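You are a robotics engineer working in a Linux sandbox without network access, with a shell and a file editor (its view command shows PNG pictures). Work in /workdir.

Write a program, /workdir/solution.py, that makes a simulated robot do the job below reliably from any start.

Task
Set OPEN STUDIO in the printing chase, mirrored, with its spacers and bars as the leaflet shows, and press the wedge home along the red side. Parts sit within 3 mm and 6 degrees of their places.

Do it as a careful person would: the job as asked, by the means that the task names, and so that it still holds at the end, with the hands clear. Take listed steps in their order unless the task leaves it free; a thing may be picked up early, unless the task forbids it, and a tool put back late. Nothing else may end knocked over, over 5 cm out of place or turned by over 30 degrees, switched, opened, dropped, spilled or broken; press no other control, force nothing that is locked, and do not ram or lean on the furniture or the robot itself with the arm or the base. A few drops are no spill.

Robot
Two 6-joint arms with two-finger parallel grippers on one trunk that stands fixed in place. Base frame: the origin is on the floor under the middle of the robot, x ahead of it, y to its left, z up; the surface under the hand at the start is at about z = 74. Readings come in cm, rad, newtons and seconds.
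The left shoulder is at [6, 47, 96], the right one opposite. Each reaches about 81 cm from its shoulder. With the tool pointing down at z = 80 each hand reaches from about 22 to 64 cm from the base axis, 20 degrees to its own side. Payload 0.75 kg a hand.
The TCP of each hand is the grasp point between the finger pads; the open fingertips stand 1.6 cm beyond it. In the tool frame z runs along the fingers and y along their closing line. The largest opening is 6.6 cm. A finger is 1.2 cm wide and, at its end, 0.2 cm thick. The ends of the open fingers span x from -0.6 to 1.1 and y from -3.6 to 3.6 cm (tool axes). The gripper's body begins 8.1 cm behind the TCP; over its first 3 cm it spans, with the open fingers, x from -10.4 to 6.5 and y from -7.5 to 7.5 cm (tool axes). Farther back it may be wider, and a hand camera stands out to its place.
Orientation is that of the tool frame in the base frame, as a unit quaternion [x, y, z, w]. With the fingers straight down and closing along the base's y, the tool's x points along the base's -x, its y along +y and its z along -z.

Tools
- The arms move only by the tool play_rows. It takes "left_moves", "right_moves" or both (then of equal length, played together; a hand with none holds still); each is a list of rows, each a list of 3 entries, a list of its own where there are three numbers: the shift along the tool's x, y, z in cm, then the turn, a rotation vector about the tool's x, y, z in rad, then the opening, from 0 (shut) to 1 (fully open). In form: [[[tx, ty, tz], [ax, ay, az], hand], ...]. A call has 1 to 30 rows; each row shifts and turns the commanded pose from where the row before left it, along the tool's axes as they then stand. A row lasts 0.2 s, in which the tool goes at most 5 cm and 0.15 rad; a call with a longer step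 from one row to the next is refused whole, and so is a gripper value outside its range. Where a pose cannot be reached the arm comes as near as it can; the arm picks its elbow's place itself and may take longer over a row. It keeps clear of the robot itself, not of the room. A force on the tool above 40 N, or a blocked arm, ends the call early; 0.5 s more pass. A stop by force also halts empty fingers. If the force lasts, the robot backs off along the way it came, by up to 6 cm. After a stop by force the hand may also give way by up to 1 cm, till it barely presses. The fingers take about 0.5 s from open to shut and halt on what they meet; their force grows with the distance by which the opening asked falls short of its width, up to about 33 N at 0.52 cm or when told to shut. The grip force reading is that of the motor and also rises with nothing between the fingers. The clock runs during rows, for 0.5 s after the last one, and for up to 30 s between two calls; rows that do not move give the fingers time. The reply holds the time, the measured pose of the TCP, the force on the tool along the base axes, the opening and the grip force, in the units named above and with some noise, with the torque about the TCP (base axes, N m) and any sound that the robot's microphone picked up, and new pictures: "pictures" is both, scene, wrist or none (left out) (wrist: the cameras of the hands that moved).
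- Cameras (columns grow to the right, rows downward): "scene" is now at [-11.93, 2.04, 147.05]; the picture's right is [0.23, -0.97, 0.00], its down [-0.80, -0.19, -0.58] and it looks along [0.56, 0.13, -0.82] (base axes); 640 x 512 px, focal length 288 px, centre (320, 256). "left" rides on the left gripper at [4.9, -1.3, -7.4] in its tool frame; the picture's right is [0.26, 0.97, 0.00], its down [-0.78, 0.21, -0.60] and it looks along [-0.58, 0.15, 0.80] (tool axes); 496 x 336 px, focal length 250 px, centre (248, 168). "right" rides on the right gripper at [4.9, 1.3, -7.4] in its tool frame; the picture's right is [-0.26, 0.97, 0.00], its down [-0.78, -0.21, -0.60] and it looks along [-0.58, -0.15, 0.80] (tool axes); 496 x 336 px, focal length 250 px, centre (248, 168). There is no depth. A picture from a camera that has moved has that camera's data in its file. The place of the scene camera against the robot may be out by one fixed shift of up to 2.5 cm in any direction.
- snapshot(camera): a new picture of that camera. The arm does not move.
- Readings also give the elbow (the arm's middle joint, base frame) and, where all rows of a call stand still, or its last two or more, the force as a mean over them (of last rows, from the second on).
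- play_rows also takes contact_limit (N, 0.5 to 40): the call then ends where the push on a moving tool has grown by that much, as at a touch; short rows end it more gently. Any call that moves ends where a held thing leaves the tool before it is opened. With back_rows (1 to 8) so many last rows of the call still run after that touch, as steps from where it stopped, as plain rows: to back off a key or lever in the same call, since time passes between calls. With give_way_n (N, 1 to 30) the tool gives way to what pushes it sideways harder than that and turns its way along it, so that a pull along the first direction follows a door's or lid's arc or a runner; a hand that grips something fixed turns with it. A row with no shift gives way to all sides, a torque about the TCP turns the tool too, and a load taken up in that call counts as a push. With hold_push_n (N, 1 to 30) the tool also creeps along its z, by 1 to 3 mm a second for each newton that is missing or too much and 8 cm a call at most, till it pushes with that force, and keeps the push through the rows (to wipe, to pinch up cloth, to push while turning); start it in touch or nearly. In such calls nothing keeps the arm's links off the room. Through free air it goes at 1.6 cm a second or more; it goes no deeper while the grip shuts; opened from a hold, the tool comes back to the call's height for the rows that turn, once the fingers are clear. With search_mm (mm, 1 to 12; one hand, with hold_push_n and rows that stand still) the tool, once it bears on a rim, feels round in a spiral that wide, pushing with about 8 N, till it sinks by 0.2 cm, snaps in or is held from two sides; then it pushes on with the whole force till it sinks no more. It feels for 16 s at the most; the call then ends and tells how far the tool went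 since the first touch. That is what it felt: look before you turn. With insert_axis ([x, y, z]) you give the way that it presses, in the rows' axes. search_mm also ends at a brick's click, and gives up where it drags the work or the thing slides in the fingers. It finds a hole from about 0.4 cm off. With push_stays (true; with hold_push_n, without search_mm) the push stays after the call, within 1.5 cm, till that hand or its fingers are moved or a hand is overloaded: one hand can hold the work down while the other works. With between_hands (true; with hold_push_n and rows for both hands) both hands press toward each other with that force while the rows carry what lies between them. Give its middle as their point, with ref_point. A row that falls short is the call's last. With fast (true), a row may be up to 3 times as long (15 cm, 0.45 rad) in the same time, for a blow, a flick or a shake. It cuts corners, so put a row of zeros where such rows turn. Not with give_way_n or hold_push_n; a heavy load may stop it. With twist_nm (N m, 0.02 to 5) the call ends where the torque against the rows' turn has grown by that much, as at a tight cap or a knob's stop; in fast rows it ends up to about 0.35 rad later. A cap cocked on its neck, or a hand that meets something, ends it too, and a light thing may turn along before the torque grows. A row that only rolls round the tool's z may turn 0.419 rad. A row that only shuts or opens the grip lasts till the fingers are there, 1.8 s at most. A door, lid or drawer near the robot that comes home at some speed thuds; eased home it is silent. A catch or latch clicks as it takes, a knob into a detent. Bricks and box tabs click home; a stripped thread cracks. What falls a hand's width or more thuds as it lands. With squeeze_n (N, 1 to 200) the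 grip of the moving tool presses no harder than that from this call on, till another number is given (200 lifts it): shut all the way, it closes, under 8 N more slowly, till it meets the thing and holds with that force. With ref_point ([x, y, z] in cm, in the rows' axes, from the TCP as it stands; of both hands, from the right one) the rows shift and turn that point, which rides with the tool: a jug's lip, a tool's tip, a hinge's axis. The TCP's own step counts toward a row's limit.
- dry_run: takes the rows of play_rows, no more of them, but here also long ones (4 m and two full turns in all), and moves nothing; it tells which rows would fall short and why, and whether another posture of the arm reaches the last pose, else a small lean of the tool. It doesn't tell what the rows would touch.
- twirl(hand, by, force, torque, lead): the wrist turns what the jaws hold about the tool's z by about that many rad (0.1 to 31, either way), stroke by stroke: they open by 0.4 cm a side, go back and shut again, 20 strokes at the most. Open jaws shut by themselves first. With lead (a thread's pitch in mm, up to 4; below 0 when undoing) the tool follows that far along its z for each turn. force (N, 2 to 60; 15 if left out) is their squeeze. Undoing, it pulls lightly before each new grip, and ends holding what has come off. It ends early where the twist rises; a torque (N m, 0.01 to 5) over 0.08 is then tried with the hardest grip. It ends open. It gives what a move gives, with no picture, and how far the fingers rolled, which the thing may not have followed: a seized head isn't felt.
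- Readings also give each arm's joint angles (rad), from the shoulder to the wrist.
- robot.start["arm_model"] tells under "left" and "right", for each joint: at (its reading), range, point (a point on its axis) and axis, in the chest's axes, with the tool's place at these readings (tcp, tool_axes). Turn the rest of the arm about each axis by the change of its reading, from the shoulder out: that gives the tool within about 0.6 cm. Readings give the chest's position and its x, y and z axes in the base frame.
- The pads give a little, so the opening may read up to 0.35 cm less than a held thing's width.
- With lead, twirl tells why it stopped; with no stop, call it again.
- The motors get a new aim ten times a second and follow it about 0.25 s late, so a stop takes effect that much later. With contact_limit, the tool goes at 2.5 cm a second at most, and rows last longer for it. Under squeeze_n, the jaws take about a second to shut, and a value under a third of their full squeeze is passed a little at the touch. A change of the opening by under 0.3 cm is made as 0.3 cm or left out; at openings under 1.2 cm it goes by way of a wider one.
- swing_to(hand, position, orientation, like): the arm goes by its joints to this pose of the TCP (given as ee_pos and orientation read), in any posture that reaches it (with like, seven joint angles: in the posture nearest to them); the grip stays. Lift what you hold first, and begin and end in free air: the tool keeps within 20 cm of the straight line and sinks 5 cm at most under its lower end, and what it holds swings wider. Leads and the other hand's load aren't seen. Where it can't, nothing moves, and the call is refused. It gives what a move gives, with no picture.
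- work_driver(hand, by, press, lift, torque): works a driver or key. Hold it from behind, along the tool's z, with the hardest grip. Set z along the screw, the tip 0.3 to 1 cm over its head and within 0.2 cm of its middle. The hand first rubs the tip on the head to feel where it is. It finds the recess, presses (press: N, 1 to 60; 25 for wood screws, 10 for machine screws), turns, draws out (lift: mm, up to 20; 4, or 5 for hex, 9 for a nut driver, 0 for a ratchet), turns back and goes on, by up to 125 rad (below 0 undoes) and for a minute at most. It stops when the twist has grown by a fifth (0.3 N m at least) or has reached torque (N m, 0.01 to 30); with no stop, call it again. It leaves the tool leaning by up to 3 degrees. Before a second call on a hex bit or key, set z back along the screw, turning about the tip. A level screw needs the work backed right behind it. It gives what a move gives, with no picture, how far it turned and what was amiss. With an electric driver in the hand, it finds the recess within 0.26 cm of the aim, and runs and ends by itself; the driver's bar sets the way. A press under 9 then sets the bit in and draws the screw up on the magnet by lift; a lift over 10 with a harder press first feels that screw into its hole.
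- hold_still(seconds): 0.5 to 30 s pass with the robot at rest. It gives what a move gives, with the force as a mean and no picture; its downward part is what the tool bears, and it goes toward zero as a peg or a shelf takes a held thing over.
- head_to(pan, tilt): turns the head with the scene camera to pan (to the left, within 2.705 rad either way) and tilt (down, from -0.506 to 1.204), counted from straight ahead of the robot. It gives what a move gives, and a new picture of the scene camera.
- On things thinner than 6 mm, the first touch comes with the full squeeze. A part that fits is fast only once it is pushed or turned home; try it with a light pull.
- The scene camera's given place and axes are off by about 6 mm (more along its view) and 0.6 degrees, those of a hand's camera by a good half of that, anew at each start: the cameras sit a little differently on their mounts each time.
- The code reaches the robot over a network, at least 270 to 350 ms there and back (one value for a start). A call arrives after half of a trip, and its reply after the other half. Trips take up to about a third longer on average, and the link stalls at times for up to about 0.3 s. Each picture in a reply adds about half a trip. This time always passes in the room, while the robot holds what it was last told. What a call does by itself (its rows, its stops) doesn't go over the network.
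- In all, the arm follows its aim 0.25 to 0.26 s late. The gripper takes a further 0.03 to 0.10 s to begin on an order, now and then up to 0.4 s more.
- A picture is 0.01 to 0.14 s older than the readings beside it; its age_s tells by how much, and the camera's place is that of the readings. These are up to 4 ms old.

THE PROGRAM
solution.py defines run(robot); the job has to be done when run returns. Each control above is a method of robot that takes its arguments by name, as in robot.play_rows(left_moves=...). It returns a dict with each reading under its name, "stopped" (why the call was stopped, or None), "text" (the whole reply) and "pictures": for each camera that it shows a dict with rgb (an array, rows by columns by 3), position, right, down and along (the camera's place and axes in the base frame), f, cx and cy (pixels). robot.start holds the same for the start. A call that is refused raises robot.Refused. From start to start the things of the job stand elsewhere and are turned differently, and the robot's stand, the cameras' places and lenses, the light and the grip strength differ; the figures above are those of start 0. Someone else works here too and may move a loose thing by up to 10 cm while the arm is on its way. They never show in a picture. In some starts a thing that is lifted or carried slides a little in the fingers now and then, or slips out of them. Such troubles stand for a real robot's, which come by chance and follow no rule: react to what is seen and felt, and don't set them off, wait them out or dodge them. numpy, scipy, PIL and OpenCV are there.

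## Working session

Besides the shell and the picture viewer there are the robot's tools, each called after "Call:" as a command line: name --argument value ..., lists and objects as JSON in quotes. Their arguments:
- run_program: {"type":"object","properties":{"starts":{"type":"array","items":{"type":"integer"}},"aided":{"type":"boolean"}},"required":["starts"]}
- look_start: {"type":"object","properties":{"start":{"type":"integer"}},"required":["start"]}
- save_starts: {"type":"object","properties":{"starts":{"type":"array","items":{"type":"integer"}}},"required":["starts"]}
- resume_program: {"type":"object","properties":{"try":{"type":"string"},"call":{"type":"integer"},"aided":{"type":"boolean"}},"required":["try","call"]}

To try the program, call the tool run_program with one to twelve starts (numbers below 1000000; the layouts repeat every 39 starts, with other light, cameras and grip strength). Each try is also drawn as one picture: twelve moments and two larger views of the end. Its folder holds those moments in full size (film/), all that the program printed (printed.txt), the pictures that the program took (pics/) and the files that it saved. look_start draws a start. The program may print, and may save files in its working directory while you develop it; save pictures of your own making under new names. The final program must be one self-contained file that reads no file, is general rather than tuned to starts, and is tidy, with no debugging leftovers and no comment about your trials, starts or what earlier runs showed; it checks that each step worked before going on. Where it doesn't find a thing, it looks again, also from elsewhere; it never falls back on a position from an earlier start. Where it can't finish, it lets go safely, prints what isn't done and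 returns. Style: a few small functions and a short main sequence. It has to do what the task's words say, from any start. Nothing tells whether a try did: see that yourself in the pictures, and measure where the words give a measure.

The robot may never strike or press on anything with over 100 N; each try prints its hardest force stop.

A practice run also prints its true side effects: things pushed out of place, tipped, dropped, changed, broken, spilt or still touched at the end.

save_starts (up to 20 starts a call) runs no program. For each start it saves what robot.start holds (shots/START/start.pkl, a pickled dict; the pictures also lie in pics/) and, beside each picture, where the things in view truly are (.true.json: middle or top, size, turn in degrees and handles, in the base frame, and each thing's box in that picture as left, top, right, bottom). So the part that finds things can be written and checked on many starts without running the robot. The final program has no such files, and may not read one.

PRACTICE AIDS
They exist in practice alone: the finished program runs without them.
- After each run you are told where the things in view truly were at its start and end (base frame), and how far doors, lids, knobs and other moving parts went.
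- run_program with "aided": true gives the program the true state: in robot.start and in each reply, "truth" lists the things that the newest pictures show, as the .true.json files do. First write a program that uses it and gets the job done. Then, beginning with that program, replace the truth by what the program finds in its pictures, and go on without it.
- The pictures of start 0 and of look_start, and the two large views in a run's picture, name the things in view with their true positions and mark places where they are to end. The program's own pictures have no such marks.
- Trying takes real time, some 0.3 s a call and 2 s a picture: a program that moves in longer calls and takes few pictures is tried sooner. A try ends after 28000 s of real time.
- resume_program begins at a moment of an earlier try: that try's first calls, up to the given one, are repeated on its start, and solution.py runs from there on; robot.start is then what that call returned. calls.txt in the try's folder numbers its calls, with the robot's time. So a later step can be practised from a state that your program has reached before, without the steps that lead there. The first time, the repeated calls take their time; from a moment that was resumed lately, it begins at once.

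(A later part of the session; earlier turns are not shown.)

```bash
cd /workdir && cat src/p5_hand.py src/p7_plan.py
```

```text
# ---------------------------------------------------------------- a hand: soft joints, a camera and a gripper

LAG_MIDDLE = rad([0, -0.45, 0.4, 0, -0.15, 0])          # command less reading of each joint at rest
LAG_PLAY = rad([0.25, 0.72, 0.35, 0.1, 0.12, 0.3])      # and how much more it is in the way that it moved
ROBOT_BODY = Shape((1, 1, 1), "dark", boxes=[((-30, -70, 0), (18.5, 70, 84.7)), ((-9, 35, 0), (13.5, 59, 103)),
                                             ((-9, -59, 0), (13.5, -35, 103))])


class Hand:
    def __init__(self, robot, world, name):
        self.robot, self.world, self.name, self.side = robot, world, name, SIDES[name]
        self.cells = slice(0, 28) if name == "left" else slice(28, 56)
        self.read(robot.start)
        self.command, self.last_view, self.opening = self.q, self.q, OPENING
        self.lag = np.array([LAG_MIDDLE - LAG_PLAY, LAG_MIDDLE + LAG_PLAY])
        self.mounts, self.wood = [], None
        self.mount = (shift(4.85, 1.285 * self.side, -7.385) @ turn(Z, rad(-165.18 * self.side))
                      @ turn(Y, rad(36.63)) @ turn(Z, -np.pi / 2))
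        self.nominal_mount = self.mount
        self.held = self.grasp = None       # the thing in the fingers and its pose in the hand's frame
        self.held_width, self.out = 0, True     # out: not parked

    def read(self, reply):
        self.q, self.width = np.delete(reply[self.name + "_joint angles"], 2), reply[self.name + "_width"]
        self.reply = reply
        self.world.snapped |= "snap" in reply.get("heard", "") or "click" in reply.get("heard", "")
        note("!heard" if "heard" in reply else "", reply.get("heard"))

    # The true pose differs from the read one by joint offsets, sag, and twists at the base and the tool.

    def error_frames(self):
        errors = self.world.errors[self.cells]
        base = nudged(shift(shoulder(self.side)), errors[10:16]) @ shift(-shoulder(self.side))
        return base, nudged(np.eye(4), errors[16:22] + errors[22:])

    def loads(self, q):
        frames = joint_frames(self.side, q)
        moments = [np.cross(frames[j][..., :3, :3] @ joint_axes(self.side)[j],
                            frames[-1][..., :3, 3] - frames[j][..., :3, 3])[..., 2] for j in range(1, 5)]
        return np.stack(moments, -1) / 50

    def joint_errors(self, q):
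        errors = self.world.errors[self.cells]
        return errors[:6] + (self.loads(q) * errors[6:10]) @ np.eye(6)[1:5]

    def pose_at(self, q):
        base, tool = self.error_frames()
        return base @ forward(self.side, q + self.joint_errors(q)) @ tool

    def joints_for(self, pose):
        base, tool = self.error_frames()
        q = inverse(self.side, inv(base) @ pose @ inv(tool))
        return q - self.joint_errors(q - self.joint_errors(q))

    def error_slopes(self):
        pose, joints = self.pose, jacobian(self.side, self.q + self.joint_errors(self.q))
        axes = np.kron(np.eye(2), pose[:3, :3])
        return np.c_[joints, joints[:, 1:5] * self.loads(self.q), lever(pose[:3, 3] - shoulder(self.side)), axes, axes]

    @property
    def pose(self):
        return self.pose_at(self.q)

    @property
    def other(self):
        return self.world.hands[self.name == "left"]

    def reaches(self, poses):
        return within_range(self.joints_for(poses))

    # Moving

    def play(self, commands, **options):
        """Send joint commands as rows of tool steps; False if the robot ended the call early."""
        stations = [self.command]
        for command in commands:
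            stations += list(np.linspace(stations[-1], command, int(np.abs(command - stations[-1]).sum() / 0.135) + 2)[1:])
        stations = np.array(stations)
        poses = forward(self.side, stations)
        steps = [twist_between(np.eye(4), inv(a) @ b) for a, b in zip(poses, poses[1:])]
        rows = [[step[:3].tolist(), step[3:].tolist(), self.opening / OPENING] for step in steps]
        for first in range(0, len(rows), 30):
            self.read(self.robot.play_rows(**{self.name + "_moves": rows[first:first + 30]}, **options))
            if self.held:
                self.held.pose = self.pose @ self.grasp
            unreached = re.search(r"out of reach.*?row (\d+)", self.reply["text"])
            if unreached or self.reply["stopped"]:
                note("!cut short", self.reply["stopped"], [(k, v) for k, v in self.reply.items() if "reach" in k])
                self.command = self.q if self.reply["stopped"] else stations[first + int(unreached[1]) - 1]
                return False
        self.command = commands[-1]
        return True

    def drive(self, path, learn=True, **options):
        """Take the joints through a path, commanding ahead by their lag and learning from the miss."""
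        ways = np.sign(np.round(np.diff(np.vstack([self.q, path]), axis=0), 6))
        leads = self.lag.mean(0) + ways * (self.lag[1] - self.lag[0]) / 2
        commands = np.vstack([self.q + leads[0], path + leads])
        gap = int(np.abs(commands[0] - self.command).sum() / 0.07) + 1
        if not self.play(np.vstack([np.linspace(self.command, commands[0], gap + 1)[1:], commands[1:]]), **options):
            raise Trouble(f"the {self.name} arm was stopped: {self.reply['stopped'] or 'out of reach'}")
        if learn:
            miss = np.clip(path[-1] - self.q, -0.012, 0.012) * np.abs(ways[-1])
            middle = self.lag.mean(0) + 0.45 * miss
            play = 0.9 * ((self.lag[1] - self.lag[0]) / 2 + 0.1 * ways[-1] * miss) + 0.1 * LAG_PLAY
            self.lag = np.array([middle - play, middle + play])

    def line(self, target, stride=0.7, **options):
        """Move the hand straight to a nearby pose."""
        start = self.pose
        twist = twist_between(start, target)
        count = int(max(norm(twist[:3]) / stride, norm(twist[3:]) / 0.05)) + 1
        path = self.joints_for(nudged(start, np.linspace(0, 1, count + 1)[1:, None] * twist))
        if not within_range(path, 0.04).all():
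            raise Trouble(f"the {self.name} arm cannot reach along its way")
        self.drive(path, **options)

    def settle(self, target, tolerance=0.1):
        """Go to a pose, then trim it with as few joints as will do, since each one that moves adds scatter."""
        scale = np.array([1, 1, 1, 5, 5, 5])
        self.line(target)
        for _ in range(4):
            error = twist_between(self.pose, target) * scale
            if norm(error[:3]) > 0.8 or (norm(error[:3]) < tolerance and norm(error[3:]) < 2 * tolerance):
                break
            slopes = self.error_slopes()[:, :6] * scale[:, None] * grid(*[(0, 1)] * 6)[1:, None]
            steps = np.linalg.pinv(slopes) @ error
            costs = norm((slopes @ steps[..., None])[..., 0] - error, axis=1) ** 2 + (slopes ** 2).sum((1, 2)) * 4e-6
            self.drive(self.q + steps[costs.argmin()][None])
        note("settled", norm(self.pose[:3, 3] - target[:3, 3]))
        if norm(self.pose[:3, 3] - target[:3, 3]) > 0.35:
            raise Trouble(f"the {self.name} hand has met something")

    def shove(self, target):
        """Go on to a pose against a load, commanding beyond it by what the joints give."""
        self.line(target, learn=False)
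        for _ in range(2):
            short = np.clip(self.joints_for(target) - self.q, -0.05, 0.05)
            if (norm(self.pose[:3, 3] - target[:3, 3]) < 0.5
                    or not self.play(np.linspace(self.command, self.command + short, 5)[1:])):
                break

    def set_opening(self, opening, **options):
        before, self.opening = self.opening, float(np.clip(opening, 0, OPENING))
        if self.opening != before:
            self.play(np.array([self.command] * 2), **options)

    def rise(self, height, way=Z):
        """Back off by up to this much, as far as the arm reaches."""
        for target in shift(np.outer(np.linspace(height, 0.5, 4), way)) @ self.pose:
            if within_range(self.joints_for(target), 0.03):
                return self.line(target, stride=1.2, learn=False)

    # Holding

    def take(self, thing, width, squeeze=200):
        """Shut the fingers on a thing, which lines itself up between them."""
        opening, tips = self.opening, shift(TIP_MIDDLE, 0, TIP)
        self.set_opening(0, squeeze_n=squeeze)
        note("take", thing, width, self.width, inv(self.pose) @ thing.pose)
        if not -0.55 < self.width - width < 0.3:
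            self.set_opening(opening)
            thing.misses += 1
            raise Trouble(f"the fingers missed the {thing.kind}")
        grasp = inv(self.pose) @ thing.pose
        across = grasp[:3, np.abs(grasp[1, :3]).argmax()]
        self.grasp = tips @ turn(np.cross(across * np.sign(across[1]), Y)) @ inv(tips) @ grasp
        self.grasp[1, 3] = 0
        self.held, self.held_width, thing.held, thing.placed = thing, self.width, True, False

    def release(self, more):
        """Open the fingers by so much more than the held thing's width."""
        thing, self.held = self.held, None
        self.set_opening(self.held_width + 0.2 + more)
        thing.held = self.other.held is thing
        if not thing.held:
            pose = levelled(thing.pose)
            pose[2, 3] = self.world.ground(thing.position) + thing.shape.height(pose)
            self.world.reset(thing, pose, TUMBLED * 0.6)

    def inspect_load(self, picture):
        """Measure how the held thing sits in the fingers; False if it does not show there."""
        thing, pose = self.held, self.pose @ self.grasp
        about_tips = np.kron(np.eye(2), self.pose[:3, :3]) @ lever(self.grasp[:3, 3] - (TIP_MIDDLE, 0, TIP))
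        for scale in (1, 3):
            root = about_tips * (0.15 * scale, 0.04, 0.15 * scale, 0.05, 0.05 * scale, 0.03)
            guesses = nudged(pose, grid(np.linspace(-1.5, 1.5, 2 * scale + 3), (0,), (0,), (0,), (-1.5, 0, 1.5), (0,))
                             @ root.T)
            matches = [fit(picture, thing.shape, guess, root @ root.T, search=False) for guess in guesses]
            match = max(matches + [fit(picture, thing.shape, pose, root @ root.T)], key=lambda match: match.score)
            match = fit(picture, thing.shape, pose, root @ root.T, search=False, start=match.pose)
            note("load", thing, match, twist_between(self.grasp, inv(self.pose) @ match.pose))
            if match.score > (0.8 if scale == 1 else 0.68):
                self.grasp, thing.pose = inv(self.pose) @ match.pose, match.pose
                return True
        return False

    # Keeping clear

    def balls(self, width, load=None):
        """The hand's balls, with points on the edges of a load (shape, pose in the hand)."""
        if load is None:
            return hand_balls(width)
        shape, grasp = load
        points = grid(*[np.linspace(-half, half, int(half * 1.6) + 2) for half in shape.half])
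        return np.vstack([hand_balls(width), np.c_[apply(grasp, points), np.zeros(len(points))]])

    def clearance(self, poses, balls, without=()):
        """Least gap to the things, the table and the robot at each of the poses; the body counts as wider."""
        points = apply(poses, balls[:, :3])
        low, high = points.min((0, 1)) - 6, points.max((0, 1)) + 6
        near = [(shape, pose) for shape, pose in self.world.placed(self.held, *without)
                if ((pose[:3, 3] + shape.radius > low) & (pose[:3, 3] - shape.radius < high)).all()]
        if self.other.held and self.other.held not in without:
            near.append((HAND, self.other.pose))
        gaps = Solids(near + [(ROBOT_BODY, UPRIGHT)]).distance(points.reshape(-1, 3)).reshape(points.shape[:2])
        return (np.minimum(gaps, points[..., 2] - TABLE) - balls[:, 3] - 0.3 * (balls[:, 3] > 0)).min(1)

    def joint_path(self, stations, stride):
        path = []
        for a, b in zip(stations, stations[1:]):
            travel = norm(np.diff(forward(self.side, np.linspace(a, b, 5))[:, :3, 3], axis=0), axis=1).max() * 4
            path += list(np.linspace(a, b, int(max(travel / stride, np.abs(b - a).sum() / 0.13)) + 2)[1:])

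    def travel(self, target):
        """Go to a pose by a way that is clear, staying as low as the things on the table allow."""
        balls = self.balls(round(max(self.width, self.opening), 1), self.held and (self.held.shape, self.grasp))
        ends, goal = np.array([self.pose, target]), self.joints_for(target)
        margins = np.minimum(self.clearance(ends, balls) - 0.15, 1.0)
        detours = grid((0, -4, -9, -15), (0, -6, 6), (0, 1.5, 3.5, 7, 12))
        for detour in sorted(detours, key=lambda detour: norm(detour * (1.5, 1.6, 1))):
            stations = [self.q, *self.joints_for(shift(detour) @ ends)[:2 * detour.any()], goal]
            if not within_range(np.array(stations[1:]), 0.04).all():
                continue
            path = self.joint_path(stations, 2.2 if self.held else 3.2)
            poses = self.pose_at(path)
            needed = np.minimum(margins + 0.25 * norm(poses[:, None, :3, 3] - ends[:, :3, 3], axis=2), 1).min(1)
            if (self.clearance(poses, balls) > needed).all():
                return self.fly(path)
        raise NoWay(f"the {self.name} arm finds no clear way")

    def fly(self, path):
        """Drive through free air, where a wide miss means that the robot's command is not what it is taken for."""
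        lag = self.lag
        self.drive(path)
        if norm(self.pose[:3, 3] - self.pose_at(path[-1])[:3, 3]) > 0.9:
            note("!resync", self.q - path[-1])
            self.command, self.lag = self.command + self.q - path[-1], lag
            self.drive(self.joint_path([self.q, path[-1]], 1))

    def park(self):
        if self.out:
            self.travel(shift(29, -41 * self.side, 98) @ DOWN)
            self.out = False

    def make_way(self):
        """Get the other hand out of this one's way."""
        self.other.park()
        self.out = True

    # Seeing

    def calibrate(self, data):
        """Find where the camera sits from the open fingertips in its picture, and the table's colour."""
        picture, about_eye = Picture(data, self.nominal_mount), lever(-self.nominal_mount[:3, 3])
        spread = about_eye @ np.diag([0.3, 0.3, 0.45, 0.003, 0.003, 0.003]) ** 2 @ about_eye.T
        match = fit(picture, FINGERTIPS, UPRIGHT, spread)
        if match.score > 0.8:
            self.mounts.append(twist_between(self.nominal_mount, inv(match.pose) @ self.nominal_mount))
            self.mount = nudged(self.nominal_mount, np.median(self.mounts, 0))
        if self.wood is None:
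            red, green, blue = np.moveaxis(picture.log, -1, 0)
            warm = (red - blue > 0.3) & (red - green < 0.45) & (red > np.median(red))
            self.wood = np.median(picture.log[warm], 0) if warm.mean() > 0.05 else None

    def see(self):
        """Take a picture and bring the known things up to date with it."""
        self.read(self.robot.play_rows(**{self.name + "_moves": [[[0, 0, 0], [0, 0, 0], self.opening / OPENING]]},
                                       pictures="wrist"))
        data = self.reply["pictures"][self.name]
        return self.study(data)

    def study(self, data):
        if self.width > OPENING - 0.1 and len(self.mounts) < 3:
            self.calibrate(data)
        self.world.drift(self, norm(self.q - self.last_view))
        self.last_view, picture = self.q, Picture(data, self.pose @ self.mount)
        picture.mask_fingers(self.pose, self.width)
        picture.sort_colours(np.log([200, 160, 110]) if self.wood is None else self.wood)
        self.world.count += 1
        if self.held and self.inspect_load(picture):
            self.held.seen = self.world.count
        self.world.observe(self, picture)
        return picture

    def aim(self, point, distance, bearing):
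        """A clear pose from which the camera sees a point, as nearly from the given direction as it can."""
        outward = np.cross(point - shoulder(self.side), Z)
        outward /= norm(outward)
        yaw, lean, roll = rad(grid(range(0, 360, 20), (-15, 0, 15, 30, 45), (-20, 0, 20))).T
        poses = turn(outward, lean) @ turn(np.cross(outward, Z), roll) @ turn(Z, yaw) @ DOWN
        sights = (poses @ self.mount)[:, :3, :3] @ (0, -0.22, 0.975)
        poses[:, :3, 3] = point - distance * sights - apply(poses, self.mount[:3, 3])
        joints, balls, solids = self.joints_for(poses), hand_balls(OPENING), Solids(
            [(thing.shape, thing.pose) for thing in self.world.all("leaflet")])
        costs = norm(sights + bearing / norm(bearing), axis=1) + 0.08 * norm(joints - self.q, axis=1)
        for k in np.argsort(costs):
            if (within_range(joints[k]) and self.clearance(poses[k][None], balls)[0] > 2
                    and not solids.hide(point - distance * sights[k], point[None])[0]):
                return poses[k]
        return None


# ---------------------------------------------------------------- planning grips and moves

GRIP_DEPTH = {"spacer": 0.7, "bar": 0.6, "wedge": 0.9}      # of the fingertips under the top; letters: 0.85
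HOVER = 3.5                                                 # height over a grip from which a hand looks at it
NEVER = 1000                                                # the cost of what cannot be done
BY_COST, FIRST = operator.attrgetter("cost"), operator.itemgetter(0)


@dataclass
class Move:
    hand: Hand
    grip: np.ndarray        # pose of the hand in the thing's frame
    width: float
    opening: float
    target: np.ndarray      # where the thing is let go
    cost: float


def upright_frame(pose, closing):
    """Axes of a thing renamed so that z points up and y is its given closing axis."""
    up = np.abs(pose[2, :3]).argmax()
    frame, y, z = np.eye(4), np.eye(3)[closing], np.eye(3)[up] * np.sign(pose[2, up])
    frame[:3, :3] = np.c_[np.cross(y, z), y, z]
    return frame


def grip_choices(kind, pose, square=False, shallow=False):
    """Poses of the hand in the frame of a thing that lies as given, with the width and cost of each.

    Square grips close exactly along the thing's y and lean little; the others also serve at the edge of reach.
    """
    shape, choices = SHAPES[kind], []
    for closing in (1,) if square else range(3):
        if closing == np.abs(pose[2, :3]).argmax() or shape.half[closing] > 2:
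            continue
        frame = upright_frame(pose, closing)
        length, width, top = shape.half @ np.abs(frame[:3, :3])
        offsets = np.linspace(-1, 1, 5) * 4.5 if length > 4 else np.linspace(-1, 1, 3) * max(length - 0.7, 0.2)
        pitches, rolls, skews = range(-8, 9), np.arctan(np.linspace(-0.33, 0.33, 5) / width), (-0.25, 0, 0.25)
        leans = (range(-4, 5), (0,), (0,)) if square else (pitches, rolls, skews)
        offset, pitch, roll, skew, flip, rise = grid(offsets, *leans, (0, np.pi), (0, 0.3, 0.45)[:1 + 2 * shallow]).T
        tips = shift(np.outer(offset, X) + np.outer(max(top - GRIP_DEPTH.get(kind, 0.85), 0.7 - top) + rise, Z))
        tools = turn(Z, skew) @ turn(Y, pitch * rad(7.5)) @ turn(X, roll) @ turn(Z, flip) @ DOWN
        costs = 0.05 * pitch ** 2 + 12 * np.abs(roll) * width + 10 * np.abs(skew) + 0.6 * np.abs(offset) / offsets[-1]
        choices.append((frame @ tips @ tools @ FROM_TIPS, np.full(len(costs), 2 * width), costs + 4 * rise))
    return [np.concatenate(column) for column in zip(*choices)]


def reach_cost(hand, poses):
    """Nothing for poses well within an arm's reach, more near its limits, and NEVER beyond them or at the trunk."""
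    joints = hand.joints_for(poses)
    slack = np.minimum(joints - JOINT_MIN, JOINT_MAX - joints).min(-1)
    at_trunk = (apply(poses, HAND_CORNERS)[..., ::2] < ROBOT_BODY.boxes[0, 1, ::2] + 2.7).all(-1).any(-1)
    return np.where((slack > 0.02) & ~at_trunk, 1.5 * np.maximum(1 - slack / 0.25, 0), NEVER)


def approach(pose, grip, heights):
    """Poses of the hand at heights over a grip, along the thing's own upward axis."""
    return pose @ shift(np.outer(heights, upright_frame(pose, 0)[:3, 2])) @ grip


def way_in(hand, thing, grip, width):
    """The cost of how tightly the fingers pass to a grip, and the opening with which they do so best."""
    poses, ways = approach(thing.pose, grip, (0, 1, 2, HOVER)), []
    for opening in width + np.array([1.7, 1.1, 0.7]):
        ways.append((hand.clearance(poses, hand_balls(opening)).min(), opening))
        if not -0.5 < ways[-1][0] < 0.55:
            break
    gap, opening = max(ways)
    return 8 * max(0.6 - gap, 0) if gap > 0.15 else NEVER, opening


def lift_needed(hand, thing, pose, width):
    """How far over its seat a thing must be let go for the fingers to clear the chase and what is in it."""
    lifts = np.arange(0.1, 1.0, 0.05)
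    poses = shift(np.outer(lifts, Z)) @ pose
    clear = np.all([hand.clearance(poses, hand_balls(width + more), [thing]) > gap
                    for more, gap in ((0.3, 0.1), (0.7, 0.15))], 0)
    return lifts[clear.argmax()] if clear.any() else NEVER


def cheapest(world, thing, choices, ending, least=0):
    """The cheapest move by one of the grips; ending(hand, grip, width) gives the cost and place of its release."""
    grips, widths, costs = choices
    options = [(cost, hand, grip, width) for hand in world.hands if not hand.held
               for cost, grip, width in zip(costs + reach_cost(hand, thing.pose @ grips), grips, widths)]
    best = Move(None, None, 0, 0, None, NEVER)
    for cost, hand, grip, width in sorted(options, key=lambda option: option[0]):
        if cost + least >= best.cost:
            break
        tightness, opening = way_in(hand, thing, grip, width)
        if cost + tightness + least < best.cost:
            release, target = ending(hand, grip, width)
            best = min(best, Move(hand, grip, width, opening, target, cost + tightness + release), key=BY_COST)
    return best


def seats_for(kind, seat):
    return [target for target in seat @ SHAPES[kind].alike if target[2, 2] > 0.5]


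def plan_seating(world, thing, seat):
    """The best single move that takes a thing to its seat in the chase."""
    def ending(hand, grip, width):
        cost, target = min(((2 * reach_cost(hand, target @ grip), target) for target in seats_for(thing.kind, seat)),
                           key=FIRST)
        return cost + (3 * lift_needed(hand, thing, target @ grip, width) if cost < NEVER else 0), target
    if not thing.upright:
        return Move(None, None, 0, 0, None, NEVER)
    return cheapest(world, thing, grip_choices(thing.kind, thing.pose, True, world.in_chase(thing)), ending)


def free_spots(world, thing, orientation):
    """Poses in which a thing can be put down on the bare table, well clear of the others and of the chase's way."""
    shape, home = thing.shape, world.home[:3, 3]
    places = grid(np.arange(max(home[0] - 22, 25), home[0] + 4, 3.5), home[1] + np.arange(-42, 43, 3.5), (TABLE,))
    poses = (shift(places + Z * shape.height(orientation))[:, None] @ turn(Z, rad(np.arange(0, 360, 45)))
             @ orientation).reshape(-1, 4, 4)
    points = apply(poses, grid(np.linspace(-1, 1, 2 + int(shape.half[0])), (-1, 1), (-1, 1)) * shape.half)
    solids = Solids(world.placed(thing) + [(SHAPES["chase"], work_place(world))])
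    gaps = np.array([solids.distance(outline * (1, 1, 0) + (TABLE + 0.4) * Z).min() for outline in points])
    return poses[(gaps > 2.8) & (points[..., 0].min(1) > home[0] - 24.5)]


def work_place(world):
    """Where the chase is filled: drawn toward the robot, so that the hands reach it upright."""
    return shift(-np.clip(world.home[0, 3] - 35, 0, 17) * X) @ world.home


def seating_costs(world, kind, poses, seat):
    """Cost of the move to its seat for a thing in each of these poses, going by reach alone."""
    poses = poses @ SHAPES[kind].alike[(poses[0] @ SHAPES[kind].alike)[:, 2, 2].argmax()]
    best = 40 - 15 * poses[:, 2, 2] + 0.2 * norm(poses[:, :2, 3] - seat[:2, 3], axis=1)
    for hand, target in itertools.product(world.hands, seats_for(kind, seat) * int(poses[0, 2, 2] > 0.9)):
        grips, _, costs = grip_choices(kind, poses[0], square=True)
        costs = costs + 2 * reach_cost(hand, target @ grips)
        for k in np.argsort(costs)[:6]:
            best = np.minimum(best, costs[k] + reach_cost(hand, poses @ grips[k]))
    return best


def plan_staging(world, thing, seat):
    """The best move that puts a thing down where, and turned as, it is easier to take to its seat.

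    A thing on its side is rolled nearly a quarter turn between a grip and a release that lean opposite ways.
    """
    level = shift(-thing.position) @ levelled(thing.pose)
    rolled = thing.shape.radius < 4 and not thing.upright
    spins = [0 * Z] + [axis for axis in np.r_[np.eye(3), -np.eye(3)] if rolled and abs(level[2, :3] @ axis) < 0.5]
    targets, later = [], []
    for spin in spins:
        spots = free_spots(world, thing, level @ turn(spin, np.pi / 2))
        targets += list(spots @ turn(spin, -0.2))
        later += list(seating_costs(world, thing.kind, spots, seat)) if len(spots) else []
    if not targets:
        raise Trouble("no free place on the table")
    targets = np.array(targets)
    targets[:, 2, 3] = TABLE + thing.shape.height(targets) + 0.1
    distances = norm(targets[:, :3, 3] - thing.position, axis=1)
    later = later + 0.03 * distances + 3 * thing.staged * (distances < 5)

    def ending(hand, grip, width):
        costs = np.where((targets @ grip)[:, 2, 2] < -0.62, later, NEVER)
        near = np.argsort(costs)[:300]
        costs = costs[near] + reach_cost(hand, targets[near] @ grip)
        for k in np.argsort(costs)[:5]:
            poses = shift(np.outer((0, HOVER), Z)) @ targets[near[k]] @ grip
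            if hand.clearance(poses, hand_balls(width + 1), [thing]).min() > 0.15:
                return costs[k], targets[near[k]]
        return NEVER, None
    choices = grip_choices(thing.kind, thing.pose, shallow=world.in_chase(thing))
    return cheapest(world, thing, choices, ending, later.min() + 0.5)


def plan_handover(world, wedge, seat):
    """The best move that holds a lying wedge out by one end, half raised, for the other hand to take by its top."""
    level = shift(-wedge.position) @ levelled(wedge.pose)
    raised = max(level @ turn(X, rad([-55, 55])), key=lambda pose: pose[2, 2])
    places = grid((28, 33, 38, 43), world.chase.position[1] + np.array([-26, -21, -16, 16, 21]), (TABLE + 4.5,))
    targets = (shift(places)[:, None] @ turn(Z, rad(np.arange(0, 360, 15))) @ raised).reshape(-1, 4, 4)
    takes, _, leans = grip_choices("wedge", UPRIGHT, square=True)
    later = {}
    for hand in world.hands:
        seating = np.min([reach_cost(hand, target @ takes) for target in seats_for("wedge", seat)], 0)
        later[hand.other] = (leans + 2 * seating + reach_cost(hand, targets[:, None] @ takes)
                             + NEVER * (targets[:, 1, 2:3] * hand.side > -0.35))

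    def ending(hand, grip, width):
        apart = (takes[:, 0, 3] - grip[0, 3]) * np.sign(grip[0, 3]) < -5.5
        apart &= (takes[:, 0, 2] - grip[0, 2]) * np.sign(grip[0, 3]) > -0.15
        costs = (later[hand][:, apart].min(1, initial=NEVER) + reach_cost(hand, targets @ grip)
                 + 0.03 * norm(targets[:, :3, 3] - wedge.position, axis=1))
        for k in np.argsort(costs)[:min(8, (costs < NEVER).sum())]:
            take = takes[apart][later[hand][k, apart].argmin()]
            if min(hand.clearance((targets[k] @ tool)[None], hand.balls(OPENING, (wedge.shape, inv(tool))), [wedge])[0]
                   for tool in (grip, take)) > 1:
                return costs[k], targets[k]
        return NEVER, None
    grips, widths, costs = grip_choices("wedge", wedge.pose)
    return cheapest(world, wedge, (grips, widths, costs + NEVER * (np.abs(grips[:, 0, 3]) < 3)), ending, 1.5)


def layout():
    """Kind and pose in the chase of each part, in the order of setting: each row from the right."""
    parts, far = [], INNER[1]
    for row in (("spacer", *"OPEN", "spacer"), ("bar",), tuple("STUDIO"), ("bar",), ("wedge",)):
        right = INNER[0] - 0.15 * (len(row) == 1)
        for kind in row:
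            half = SHAPES[kind].half
            parts.append((kind, shift(right - half[0], far - half[1], FLOOR + half[2])))
            right -= 2 * half[0]
        far -= 2 * half[1]
    return parts
```

```bash
cd /workdir && cat src/p8_work.py
```

```text
# ---------------------------------------------------------------- picking up and putting down

PRESS = 0.25                # how far a part is sent beyond what it is to touch
BAR_GAP = 1.25              # room for a finger between a bar that is let go and its row


def pick(move, thing, squeeze=200):
    """Look at a thing from just over its grip, then take it."""
    hand, world = move.hand, move.hand.world
    hand.opening = OPENING
    for _ in range(2):
        planned = thing.pose
        hand.travel(approach(thing.pose, move.grip, [HOVER])[0])
        hand.see()
        if thing.seen < world.count or thing not in world.things:
            thing.misses = max(thing.misses, 1)
            raise Trouble(f"the {thing.kind} is not where it was")
        change = twist_between(planned, thing.pose)
        if norm(change[3:]) > 0.4 or not hand.reaches(thing.pose @ move.grip):
            raise Trouble(f"the {thing.kind} lies otherwise than it seemed")
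        if norm(change[:3]) < 1:
            break
    tightness, hand.opening = way_in(hand, thing, move.grip, move.width)
    if tightness >= NEVER:
        raise Trouble(f"no room for the fingers beside the {thing.kind}")
    hover, *way = approach(thing.pose, move.grip, (HOVER, 1.5, 0))
    try:
        for pose in way:
            hand.settle(pose, 0.12)
        hand.take(thing, move.width, squeeze)
    except Trouble:
        hand.line(hover)
        raise


def check_load(hand):
    """Take a picture and make sure that the thing is still in the fingers."""
    hand.see()
    if abs(hand.width - hand.held_width) > 0.4 or hand.held.seen < hand.world.count:
        raise Trouble(f"the {hand.held.kind} does not sit in the fingers as it should")


def withdraw(hand):
    """Rise from what the fingers have let go or pushed, and look at it."""
    hand.rise(HOVER)
    hand.opening = OPENING
    hand.rise(2.5)
    hand.see()


def put_down(hand, target):
    """Carry the held thing to a pose on the table, let go and look at it."""
    thing, planned = hand.held, hand.grasp
    hand.travel(shift(HOVER * Z) @ target @ inv(planned))
    hand.see()
    pose = target @ inv(hand.grasp)
    if not (hand.reaches(pose) and hand.clearance(pose[None], hand_balls(OPENING))[0] > 0):
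        pose = target @ inv(planned)
        pose[2, 3] += TABLE + 0.1 + thing.shape.height(pose @ hand.grasp) - (pose @ hand.grasp)[2, 3]
    hand.line(shift(0.6 * Z) @ pose)
    hand.line(pose, learn=False)
    hand.release(1.0)
    withdraw(hand)


def stow(hand):
    """Put the held thing down on the nearest free place, the way up that suits the grip."""
    thing = hand.held
    level = levelled(DOWN @ hand.grasp)
    spots = free_spots(hand.world, thing, shift(-level[:3, 3]) @ level)
    spots[:, 2, 3] += 0.1
    poses = spots @ inv(hand.grasp)
    costs = reach_cost(hand, poses) + 0.05 * norm(spots[:, :3, 3] - thing.position, axis=1)
    for k in np.argsort(costs)[:(costs < NEVER).sum()]:
        if hand.clearance(poses[k][None], hand_balls(round(hand.held_width + 1.2, 1)))[0] > 0.1:
            return put_down(hand, spots[k])
    raise Trouble(f"no free place for the {thing.kind}")


def restage(world, thing):
    """Move a thing to where it is easier to take to its seat."""
    move = plan_staging(world, thing, work_place(world) @ dict(layout())[thing.kind])
    note("!stage", thing, thing.pose, move.hand, move.cost, move.target)
    if move.cost >= NEVER:
        raise Trouble(f"no grip for the {thing.kind}")
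    move.hand.make_way()
    pick(move, thing)
    move.hand.rise(HOVER)
    put_down(move.hand, move.target)
    thing.staged = True


def gauge(world, spacer):
    """Feel how wide a spacer is, for it looks the same when it lies on its side."""
    grips, widths, costs = grip_choices(spacer.kind, spacer.pose)
    move = cheapest(world, spacer, (grips, widths, costs + NEVER * (widths > 2)), lambda *_: (0, None))
    if move.cost > 4:
        return restage(world, spacer)
    move.hand.make_way()
    pick(move, spacer, squeeze=10)
    note("!gauge", spacer, move.hand.width, move.width)
    if (move.hand.width > 1.71) != (move.width > 1.75):
        spacer.pose = spacer.pose @ turn(Y, np.pi / 2)
    move.hand.release(1)
    move.hand.rise(HOVER)
    spacer.gauged = True


def hand_over(world, wedge, seat):
    """Pass a lying wedge to the other hand, which takes it by its top; gives that hand's move to the seat."""
    move = plan_handover(world, wedge, seat)
    note("!handover", wedge.pose, move.hand, move.cost, move.grip, move.target)
    if move.cost >= NEVER:
        restage(world, wedge)
        raise Trouble("the wedge lay too awkwardly to be passed on")
    giver = move.hand
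    giver.make_way()
    pick(move, wedge)
    giver.rise(HOVER)
    giver.travel(move.target @ inv(giver.grasp))
    check_load(giver)
    wedge.held = False
    world.reset(wedge, wedge.pose, TUMBLED * (1.5, 1.5, 2, 0.5, 0.5, 0.5))
    move = plan_seating(world, wedge, seat)
    note("!taking", wedge.pose, move.hand, move.cost, move.grip)
    if move.cost >= NEVER:
        raise Trouble("the other hand cannot take the wedge")
    move.hand.out = True
    pick(move, wedge)
    giver.release(1.5)
    giver.rise(4, -giver.pose[:3, 2])
    giver.park()
    return move


def recover(world):
    """Get the hands free and empty, should a step have gone wrong."""
    for hand in world.hands:
        if hand.held and hand.width < hand.held_width - 0.4:
            thing = hand.held
            note("!dropped", thing, thing.pose)
            hand.release(1)
            thing.misses, thing.gauged = 1, False
        if hand.out and hand.pose[2, 3] < TABLE + 5:
            hand.rise(HOVER)
    for hand in world.hands:
        if hand.held:
            hand.make_way()
            stow(hand)


def persist(aim, tries, step, world, *arguments):
    """Repeat a step till it tells that its aim is met."""
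    cause = "too many steps"
    for _ in range(tries):
        try:
            recover(world)
            if step(world, *arguments):
                return
        except Trouble as trouble:
            note("!trouble", trouble)
            cause = trouble
    raise Trouble(f"could not {aim} ({cause})")


# ---------------------------------------------------------------- pushing with the fingertips

def reach_in(world, path, opening, facing=UPRIGHT):
    """Start the fingertips on a path in the chase's frame; gives the hand and its poses from the third on."""
    pitch, flip = grid(range(-4, 5), (0, np.pi)).T
    tools = facing @ turn(Y, pitch * rad(7.5)) @ turn(Z, flip) @ DOWN @ FROM_TIPS
    chase, ways = world.chase, []
    inside = [thing for thing in world.things if thing.placed] + [chase]
    for hand, (tool, lean) in itertools.product(world.hands, zip(tools, pitch)):
        poses = chase.pose @ path @ tool
        cost = reach_cost(hand, poses).max() + 0.05 * lean ** 2 - 0.5 * hand.out
        ways.append((cost + NEVER * (hand.clearance(poses, hand_balls(opening), inside).min() < 0.1), hand, tool))
    cost, hand, tool = min(ways, key=FIRST)
    if cost > NEVER / 2:
        raise Trouble("no hand can push there")
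    hand.make_way()
    hand.opening = OPENING
    hand.travel(chase.pose @ path[0] @ tool)
    hand.see()
    if not world.shown("chase"):
        raise Trouble("the chase is not where it was")
    poses = world.chase.pose @ path @ tool
    hand.set_opening(opening)
    hand.settle(poses[1])
    return hand, poses[2:]


def move_chase(world, goal):
    """Draw the chase nearer from inside its red wall, or push it away from outside, with two fingertips."""
    start = world.chase.pose
    motion, away = inv(start) @ goal, goal[0, 3] > start[0, 3]
    contact = shift(0, -INNER[1] - 1.9, 0.6 - RIM) if away else shift(0, 0.7 - INNER[1], FLOOR + 0.55)
    before = contact @ shift(0, -0.9 if away else 0.9, 0)
    beyond = contact @ shift(0, 2 if away else -3.5, 0)
    path = [shift(5 * Z) @ before, shift(1.6 * Z) @ before, before, motion @ contact, motion @ beyond]
    hand, (down, end, _) = reach_in(world, np.array(path), OPENING, turn(Z, np.pi / 2))
    hand.line(down)
    hand.shove(end)
    world.slide_chase(shift((hand.pose[:3, 3] - end[:3, 3]) * (1, 1, 0)) @ goal, 0.7)
    hand.rise(0.9, goal[:3, 1] * (-1 if away else 1))
    hand.rise(5)


def see_chase(world):
    """Look at the chase where it should be, or else search for it."""
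    place = world.chase.position
    hand, picture = look(world, place, 22)
    if not (picture and world.shown("chase")):
        find_chase(world, hand or world.hands[0], place)


def bring_chase(world, goal):
    """Take a part out of the chase's way, or move the chase toward a goal; True once it is there."""
    see_chase(world)
    off = twist_between(world.chase.pose, goal)
    note("!chase", world.chase.pose, goal)
    if norm(off[:2]) < 2.2 and abs(off[5]) < 0.2:
        return True
    lane = Solids([(SHAPES["chase"], nudged(world.chase.pose, off * share)) for share in (0.5, 1)])
    for thing in world.loose():
        if lane.distance(apply(thing.pose, thing.shape.corners)).min() < 1.5:
            return restage(world, thing)
    return move_chase(world, goal)


def misfit(world, thing, slot):
    """Shift and turn of a part from its slot, in the chase's frame."""
    twists = [twist_between(slot, inv(world.chase.pose) @ pose) for pose in thing.pose @ thing.shape.alike]
    return min(twists, key=lambda twist: norm(twist[3:]))


def push_bar(world, bar, slot):
    """Push a bar up against its row with the back of one finger, nearer to the end that lags."""
    off = misfit(world, bar, slot)
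    x, home = -np.clip(100 * off[5], -3, 3), slot[1, 3] - bar.shape.half[1]
    start = home + off[1] + x * off[5] - 0.75
    stations = (start, 5), (start, 1.45), (start + 1.1, 1.35), (start + 0.6, 0.8), (home - 0.1, 0.85), (home - 1, 1)
    hand, poses = reach_in(world, shift([(x, y - 2, FLOOR + z) for y, z in stations]), 4.0)
    for pose in poses:
        hand.line(pose, stride=0.4, learn=False)
    world.slide_chase(world.chase.pose, 0.2)
    world.lodge(bar, slot @ shift(0, -0.1, 0))
    withdraw(hand)
    note("!pushed", bar, misfit(world, bar, slot), bar.seen == world.count, true_misfit(bar.kind, slot))


def press_wedge(world):
    """Press on the wedge with the shut fingertips, harder and harder; True once it has snapped home."""
    checkpoint(world)
    wedge, slot = world.forme[-1], layout()[-1][1]
    off = misfit(world, wedge, slot)
    top = (RANDOM.uniform(-3, 3) * wedge.pressed, off[1], wedge.shape.half[2] + max(off[2], 0))
    hand, (touch,) = reach_in(world, slot @ shift(top + np.outer((4, 1, 0), Z)), 0)
    hand.line(touch, learn=False)
    wedge.pressed = True
    for force in (12, 20, 30):
        hand.play([hand.command] * 8, hold_push_n=force)
        note("!press", force, inv(world.chase.pose) @ hand.pose @ inv(FROM_TIPS), hand.reply[hand.name + "_wrist_force"])
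        if world.snapped:
            break
    hand.play([hand.command] * 8, hold_push_n=1)
    world.lodge(wedge, slot @ shift(0, -0.15, 0.05))
    withdraw(hand)
    note("!pressed", misfit(world, wedge, slot), wedge.seen == world.count, true_misfit("wedge", slot))
    return world.snapped


# ---------------------------------------------------------------- setting the parts

def seat_of(kind, slot):
    """Where in the chase a part is let go."""
    return slot @ shift(0, {"bar": -BAR_GAP, "wedge": -0.15}.get(kind, 0), 0)


def way_to_seat(world, hand, seat, lift):
    """Poses in the chase's frame that bring the held part down beside its seat, then up against its neighbours."""
    half, (x, y, _) = hand.held.shape.half, seat[:3, 3]
    if half[0] > 4:         # a long part goes in one end first
        end = shift(half[0] * hand.side, 0, -half[2])
        tilted, side = seat @ end @ turn(Y, 0.09 * hand.side) @ inv(end), hand.side * X
        return [shift(-0.3 * side + 2.7 * Z) @ tilted, shift(-0.3 * side + 0.5 * Z) @ tilted,
                shift((0.15 + PRESS) * side + 0.5 * Z) @ tilted, shift(0.2 * side + lift * Z) @ seat]
    outlines = [apply(inv(world.chase.pose) @ other.pose, other.shape.corners) for other in world.things if other.placed]
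    edge = min([corners[:, 0].min() for corners in outlines if abs(corners[:, 1].mean() - y) < 1.2], default=INNER[0])
    left = np.clip(edge - half[0] - x, -1.5, 0) - 0.42
    steps = [(left, -0.45, 2.7), (left, -0.45, lift + 0.1), (PRESS, PRESS, lift)]
    if x - half[0] < 1 - INNER[0]:      # the last of a row meets its neighbour while still over the rim
        steps[1:2] = (left, -0.45, 1.65), (PRESS, -0.45, 1.55), (PRESS, -0.45, lift)
    return list(shift(steps) @ seat)


def line_up(world, move, seat, turned):
    """Hover over a seat and see how the held part sits in the fingers; gives the hand's poses from there on."""
    hand, thing = move.hand, move.hand.held
    for attempt in range(3):
        hover = world.chase.pose @ way_to_seat(world, hand, seat, 0)[0] @ turned @ inv(hand.grasp)
        if attempt and norm(twist_between(hand.pose, hover) * (1, 1, 1, 8, 8, 8)) < 0.8:
            break
        hand.travel(hover)
        check_load(hand)
        if not world.shown("chase"):
            raise Trouble("the chase is not where it was")
    to_hand = turned @ inv(hand.grasp)
    lift = lift_needed(hand, thing, world.chase.pose @ seat @ to_hand, move.width)
    poses = world.chase.pose @ np.array(way_to_seat(world, hand, seat, min(lift, 1))) @ to_hand
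    if lift >= NEVER or not hand.reaches(poses).all():
        raise Trouble(f"the {thing.kind} cannot be set with this grip")
    return poses


def seat_part(world, move, seat):
    """Take the held part to its seat, pack it against its neighbours and let go."""
    hand, thing = move.hand, move.hand.held
    poses = line_up(world, move, seat, inv(world.chase.pose @ seat) @ move.target)
    for pose in poses[:2]:
        hand.settle(pose)
    for pose in poses[2:]:
        hand.line(pose, stride=0.4, learn=False)
        note("pushed", inv(world.chase.pose) @ thing.pose, hand.reply[hand.name + "_wrist_force"])
    hand.release(0.5)
    world.slide_chase(world.chase.pose, 0.1)
    world.lodge(thing, seat @ shift(-0.1 * (thing.shape.radius < 4), -0.05, 0.05))
    withdraw(hand)
    if thing.seen < world.count:
        world.reset(thing, thing.pose, TUMBLED * 1.5)
        look(world, thing.position, 11 + thing.shape.radius)
        thing.misses = int(thing.seen < world.count)


def fetch(world, kind, slot):
    """Take one step toward having a part of this kind in its slot."""
    seat = seat_of(kind, slot)
    loose = [thing for thing in world.all(kind) if not thing.placed]
    if not any(thing.sure for thing in loose):
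        return search(world, [kind], loose[0].position if loose else world.home[:3, 3])
    strays = [thing for thing in world.loose() if thing.sure and world.in_chase(thing)]
    if strays and (len(strays) > 1 or strays[0].kind != kind):
        return restage(world, max(strays, key=lambda thing: thing.position @ (0, 1, 9)))
    moves = [(plan_seating(world, thing, world.chase.pose @ seat), thing) for thing in strays or loose if thing.sure]
    move, thing = min(moves, key=lambda pair: pair[0].cost)
    if kind == "spacer" and not thing.gauged:
        return gauge(world, thing)
    if kind == "wedge" and not thing.upright:
        move = hand_over(world, thing, world.chase.pose @ seat)
    elif move.cost > (NEVER - 1 if thing.staged else 6):
        return restage(world, thing)
    else:
        move.hand.make_way()
        pick(move, thing)
        move.hand.rise(HOVER)
    world.snapped = False
    seat_part(world, move, seat)
    note("!set", thing, move.hand, move.cost, misfit(world, thing, slot), thing.seen == world.count, true_misfit(kind, slot))
    if thing.misses or not sits(world, thing, slot):
        thing.placed = False
        raise Trouble(f"the {kind} does not sit in its place")
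    return world.forme.append(thing)


def sits(world, thing, slot):
    """Whether a part is on the chase's floor and near enough to its slot to be pushed home."""
    limits = {"bar": (0.45, 2.0, 0.35, 0.3, 0.06, 0.12), "wedge": (0.45, 0.6, 1.0, 0.3, 0.1, 0.05)}
    return (np.abs(misfit(world, thing, slot)) < limits.get(thing.kind, (1.2, 0.8, 0.45, 0.3, 0.3, 0.3))).all()


def set_part(world, number, kind, slot):
    """Work on a part of the forme; True once it sits in its slot, a bar close against its row."""
    checkpoint(world)
    note("!earlier" if (bad := [(fmt(t), t.misses, misfit(world, t, s)) for t, (_, s) in zip(world.forme, layout()) if t.misses or not sits(world, t, s)]) else "", bad)
    if len(world.forme) == number:
        return fetch(world, kind, slot)
    if kind == "bar" and misfit(world, world.forme[-1], slot)[1] < -0.33:
        return push_bar(world, world.forme[-1], slot)
    return True


def withdraw_arms(world):
    """Put down whatever is still held and move both hands clear of the work."""
    recover(world)
    for hand in sorted(world.hands, key=lambda hand: not hand.out):
        hand.park()
    return True


def do_job(world):
    if world.home is None:
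        persist("find the things", 3, survey, world)
        persist("draw the chase nearer", 12, bring_chase, world, work_place(world))
    for number, (kind, slot) in list(enumerate(layout()))[max(len(world.forme) - 1, 0):]:
        persist(f"set the {kind}", 18, set_part, world, number, kind, slot)
    persist("press the wedge home", 4, press_wedge, world)
    persist("push the chase back", 8, bring_chase, world, world.home)


def run(robot, world=None):
    world = world or World(robot)
    try:
        do_job(world)
    except (Trouble, robot.Refused) as trouble:
        print(f"Not done: {trouble}. Parts set: {len(world.forme)} of {len(layout())}.")
    try:
        persist("move the hands clear", 3, withdraw_arms, world)
    except (Trouble, robot.Refused) as trouble:
        print(f"Not done: {trouble}.")
```

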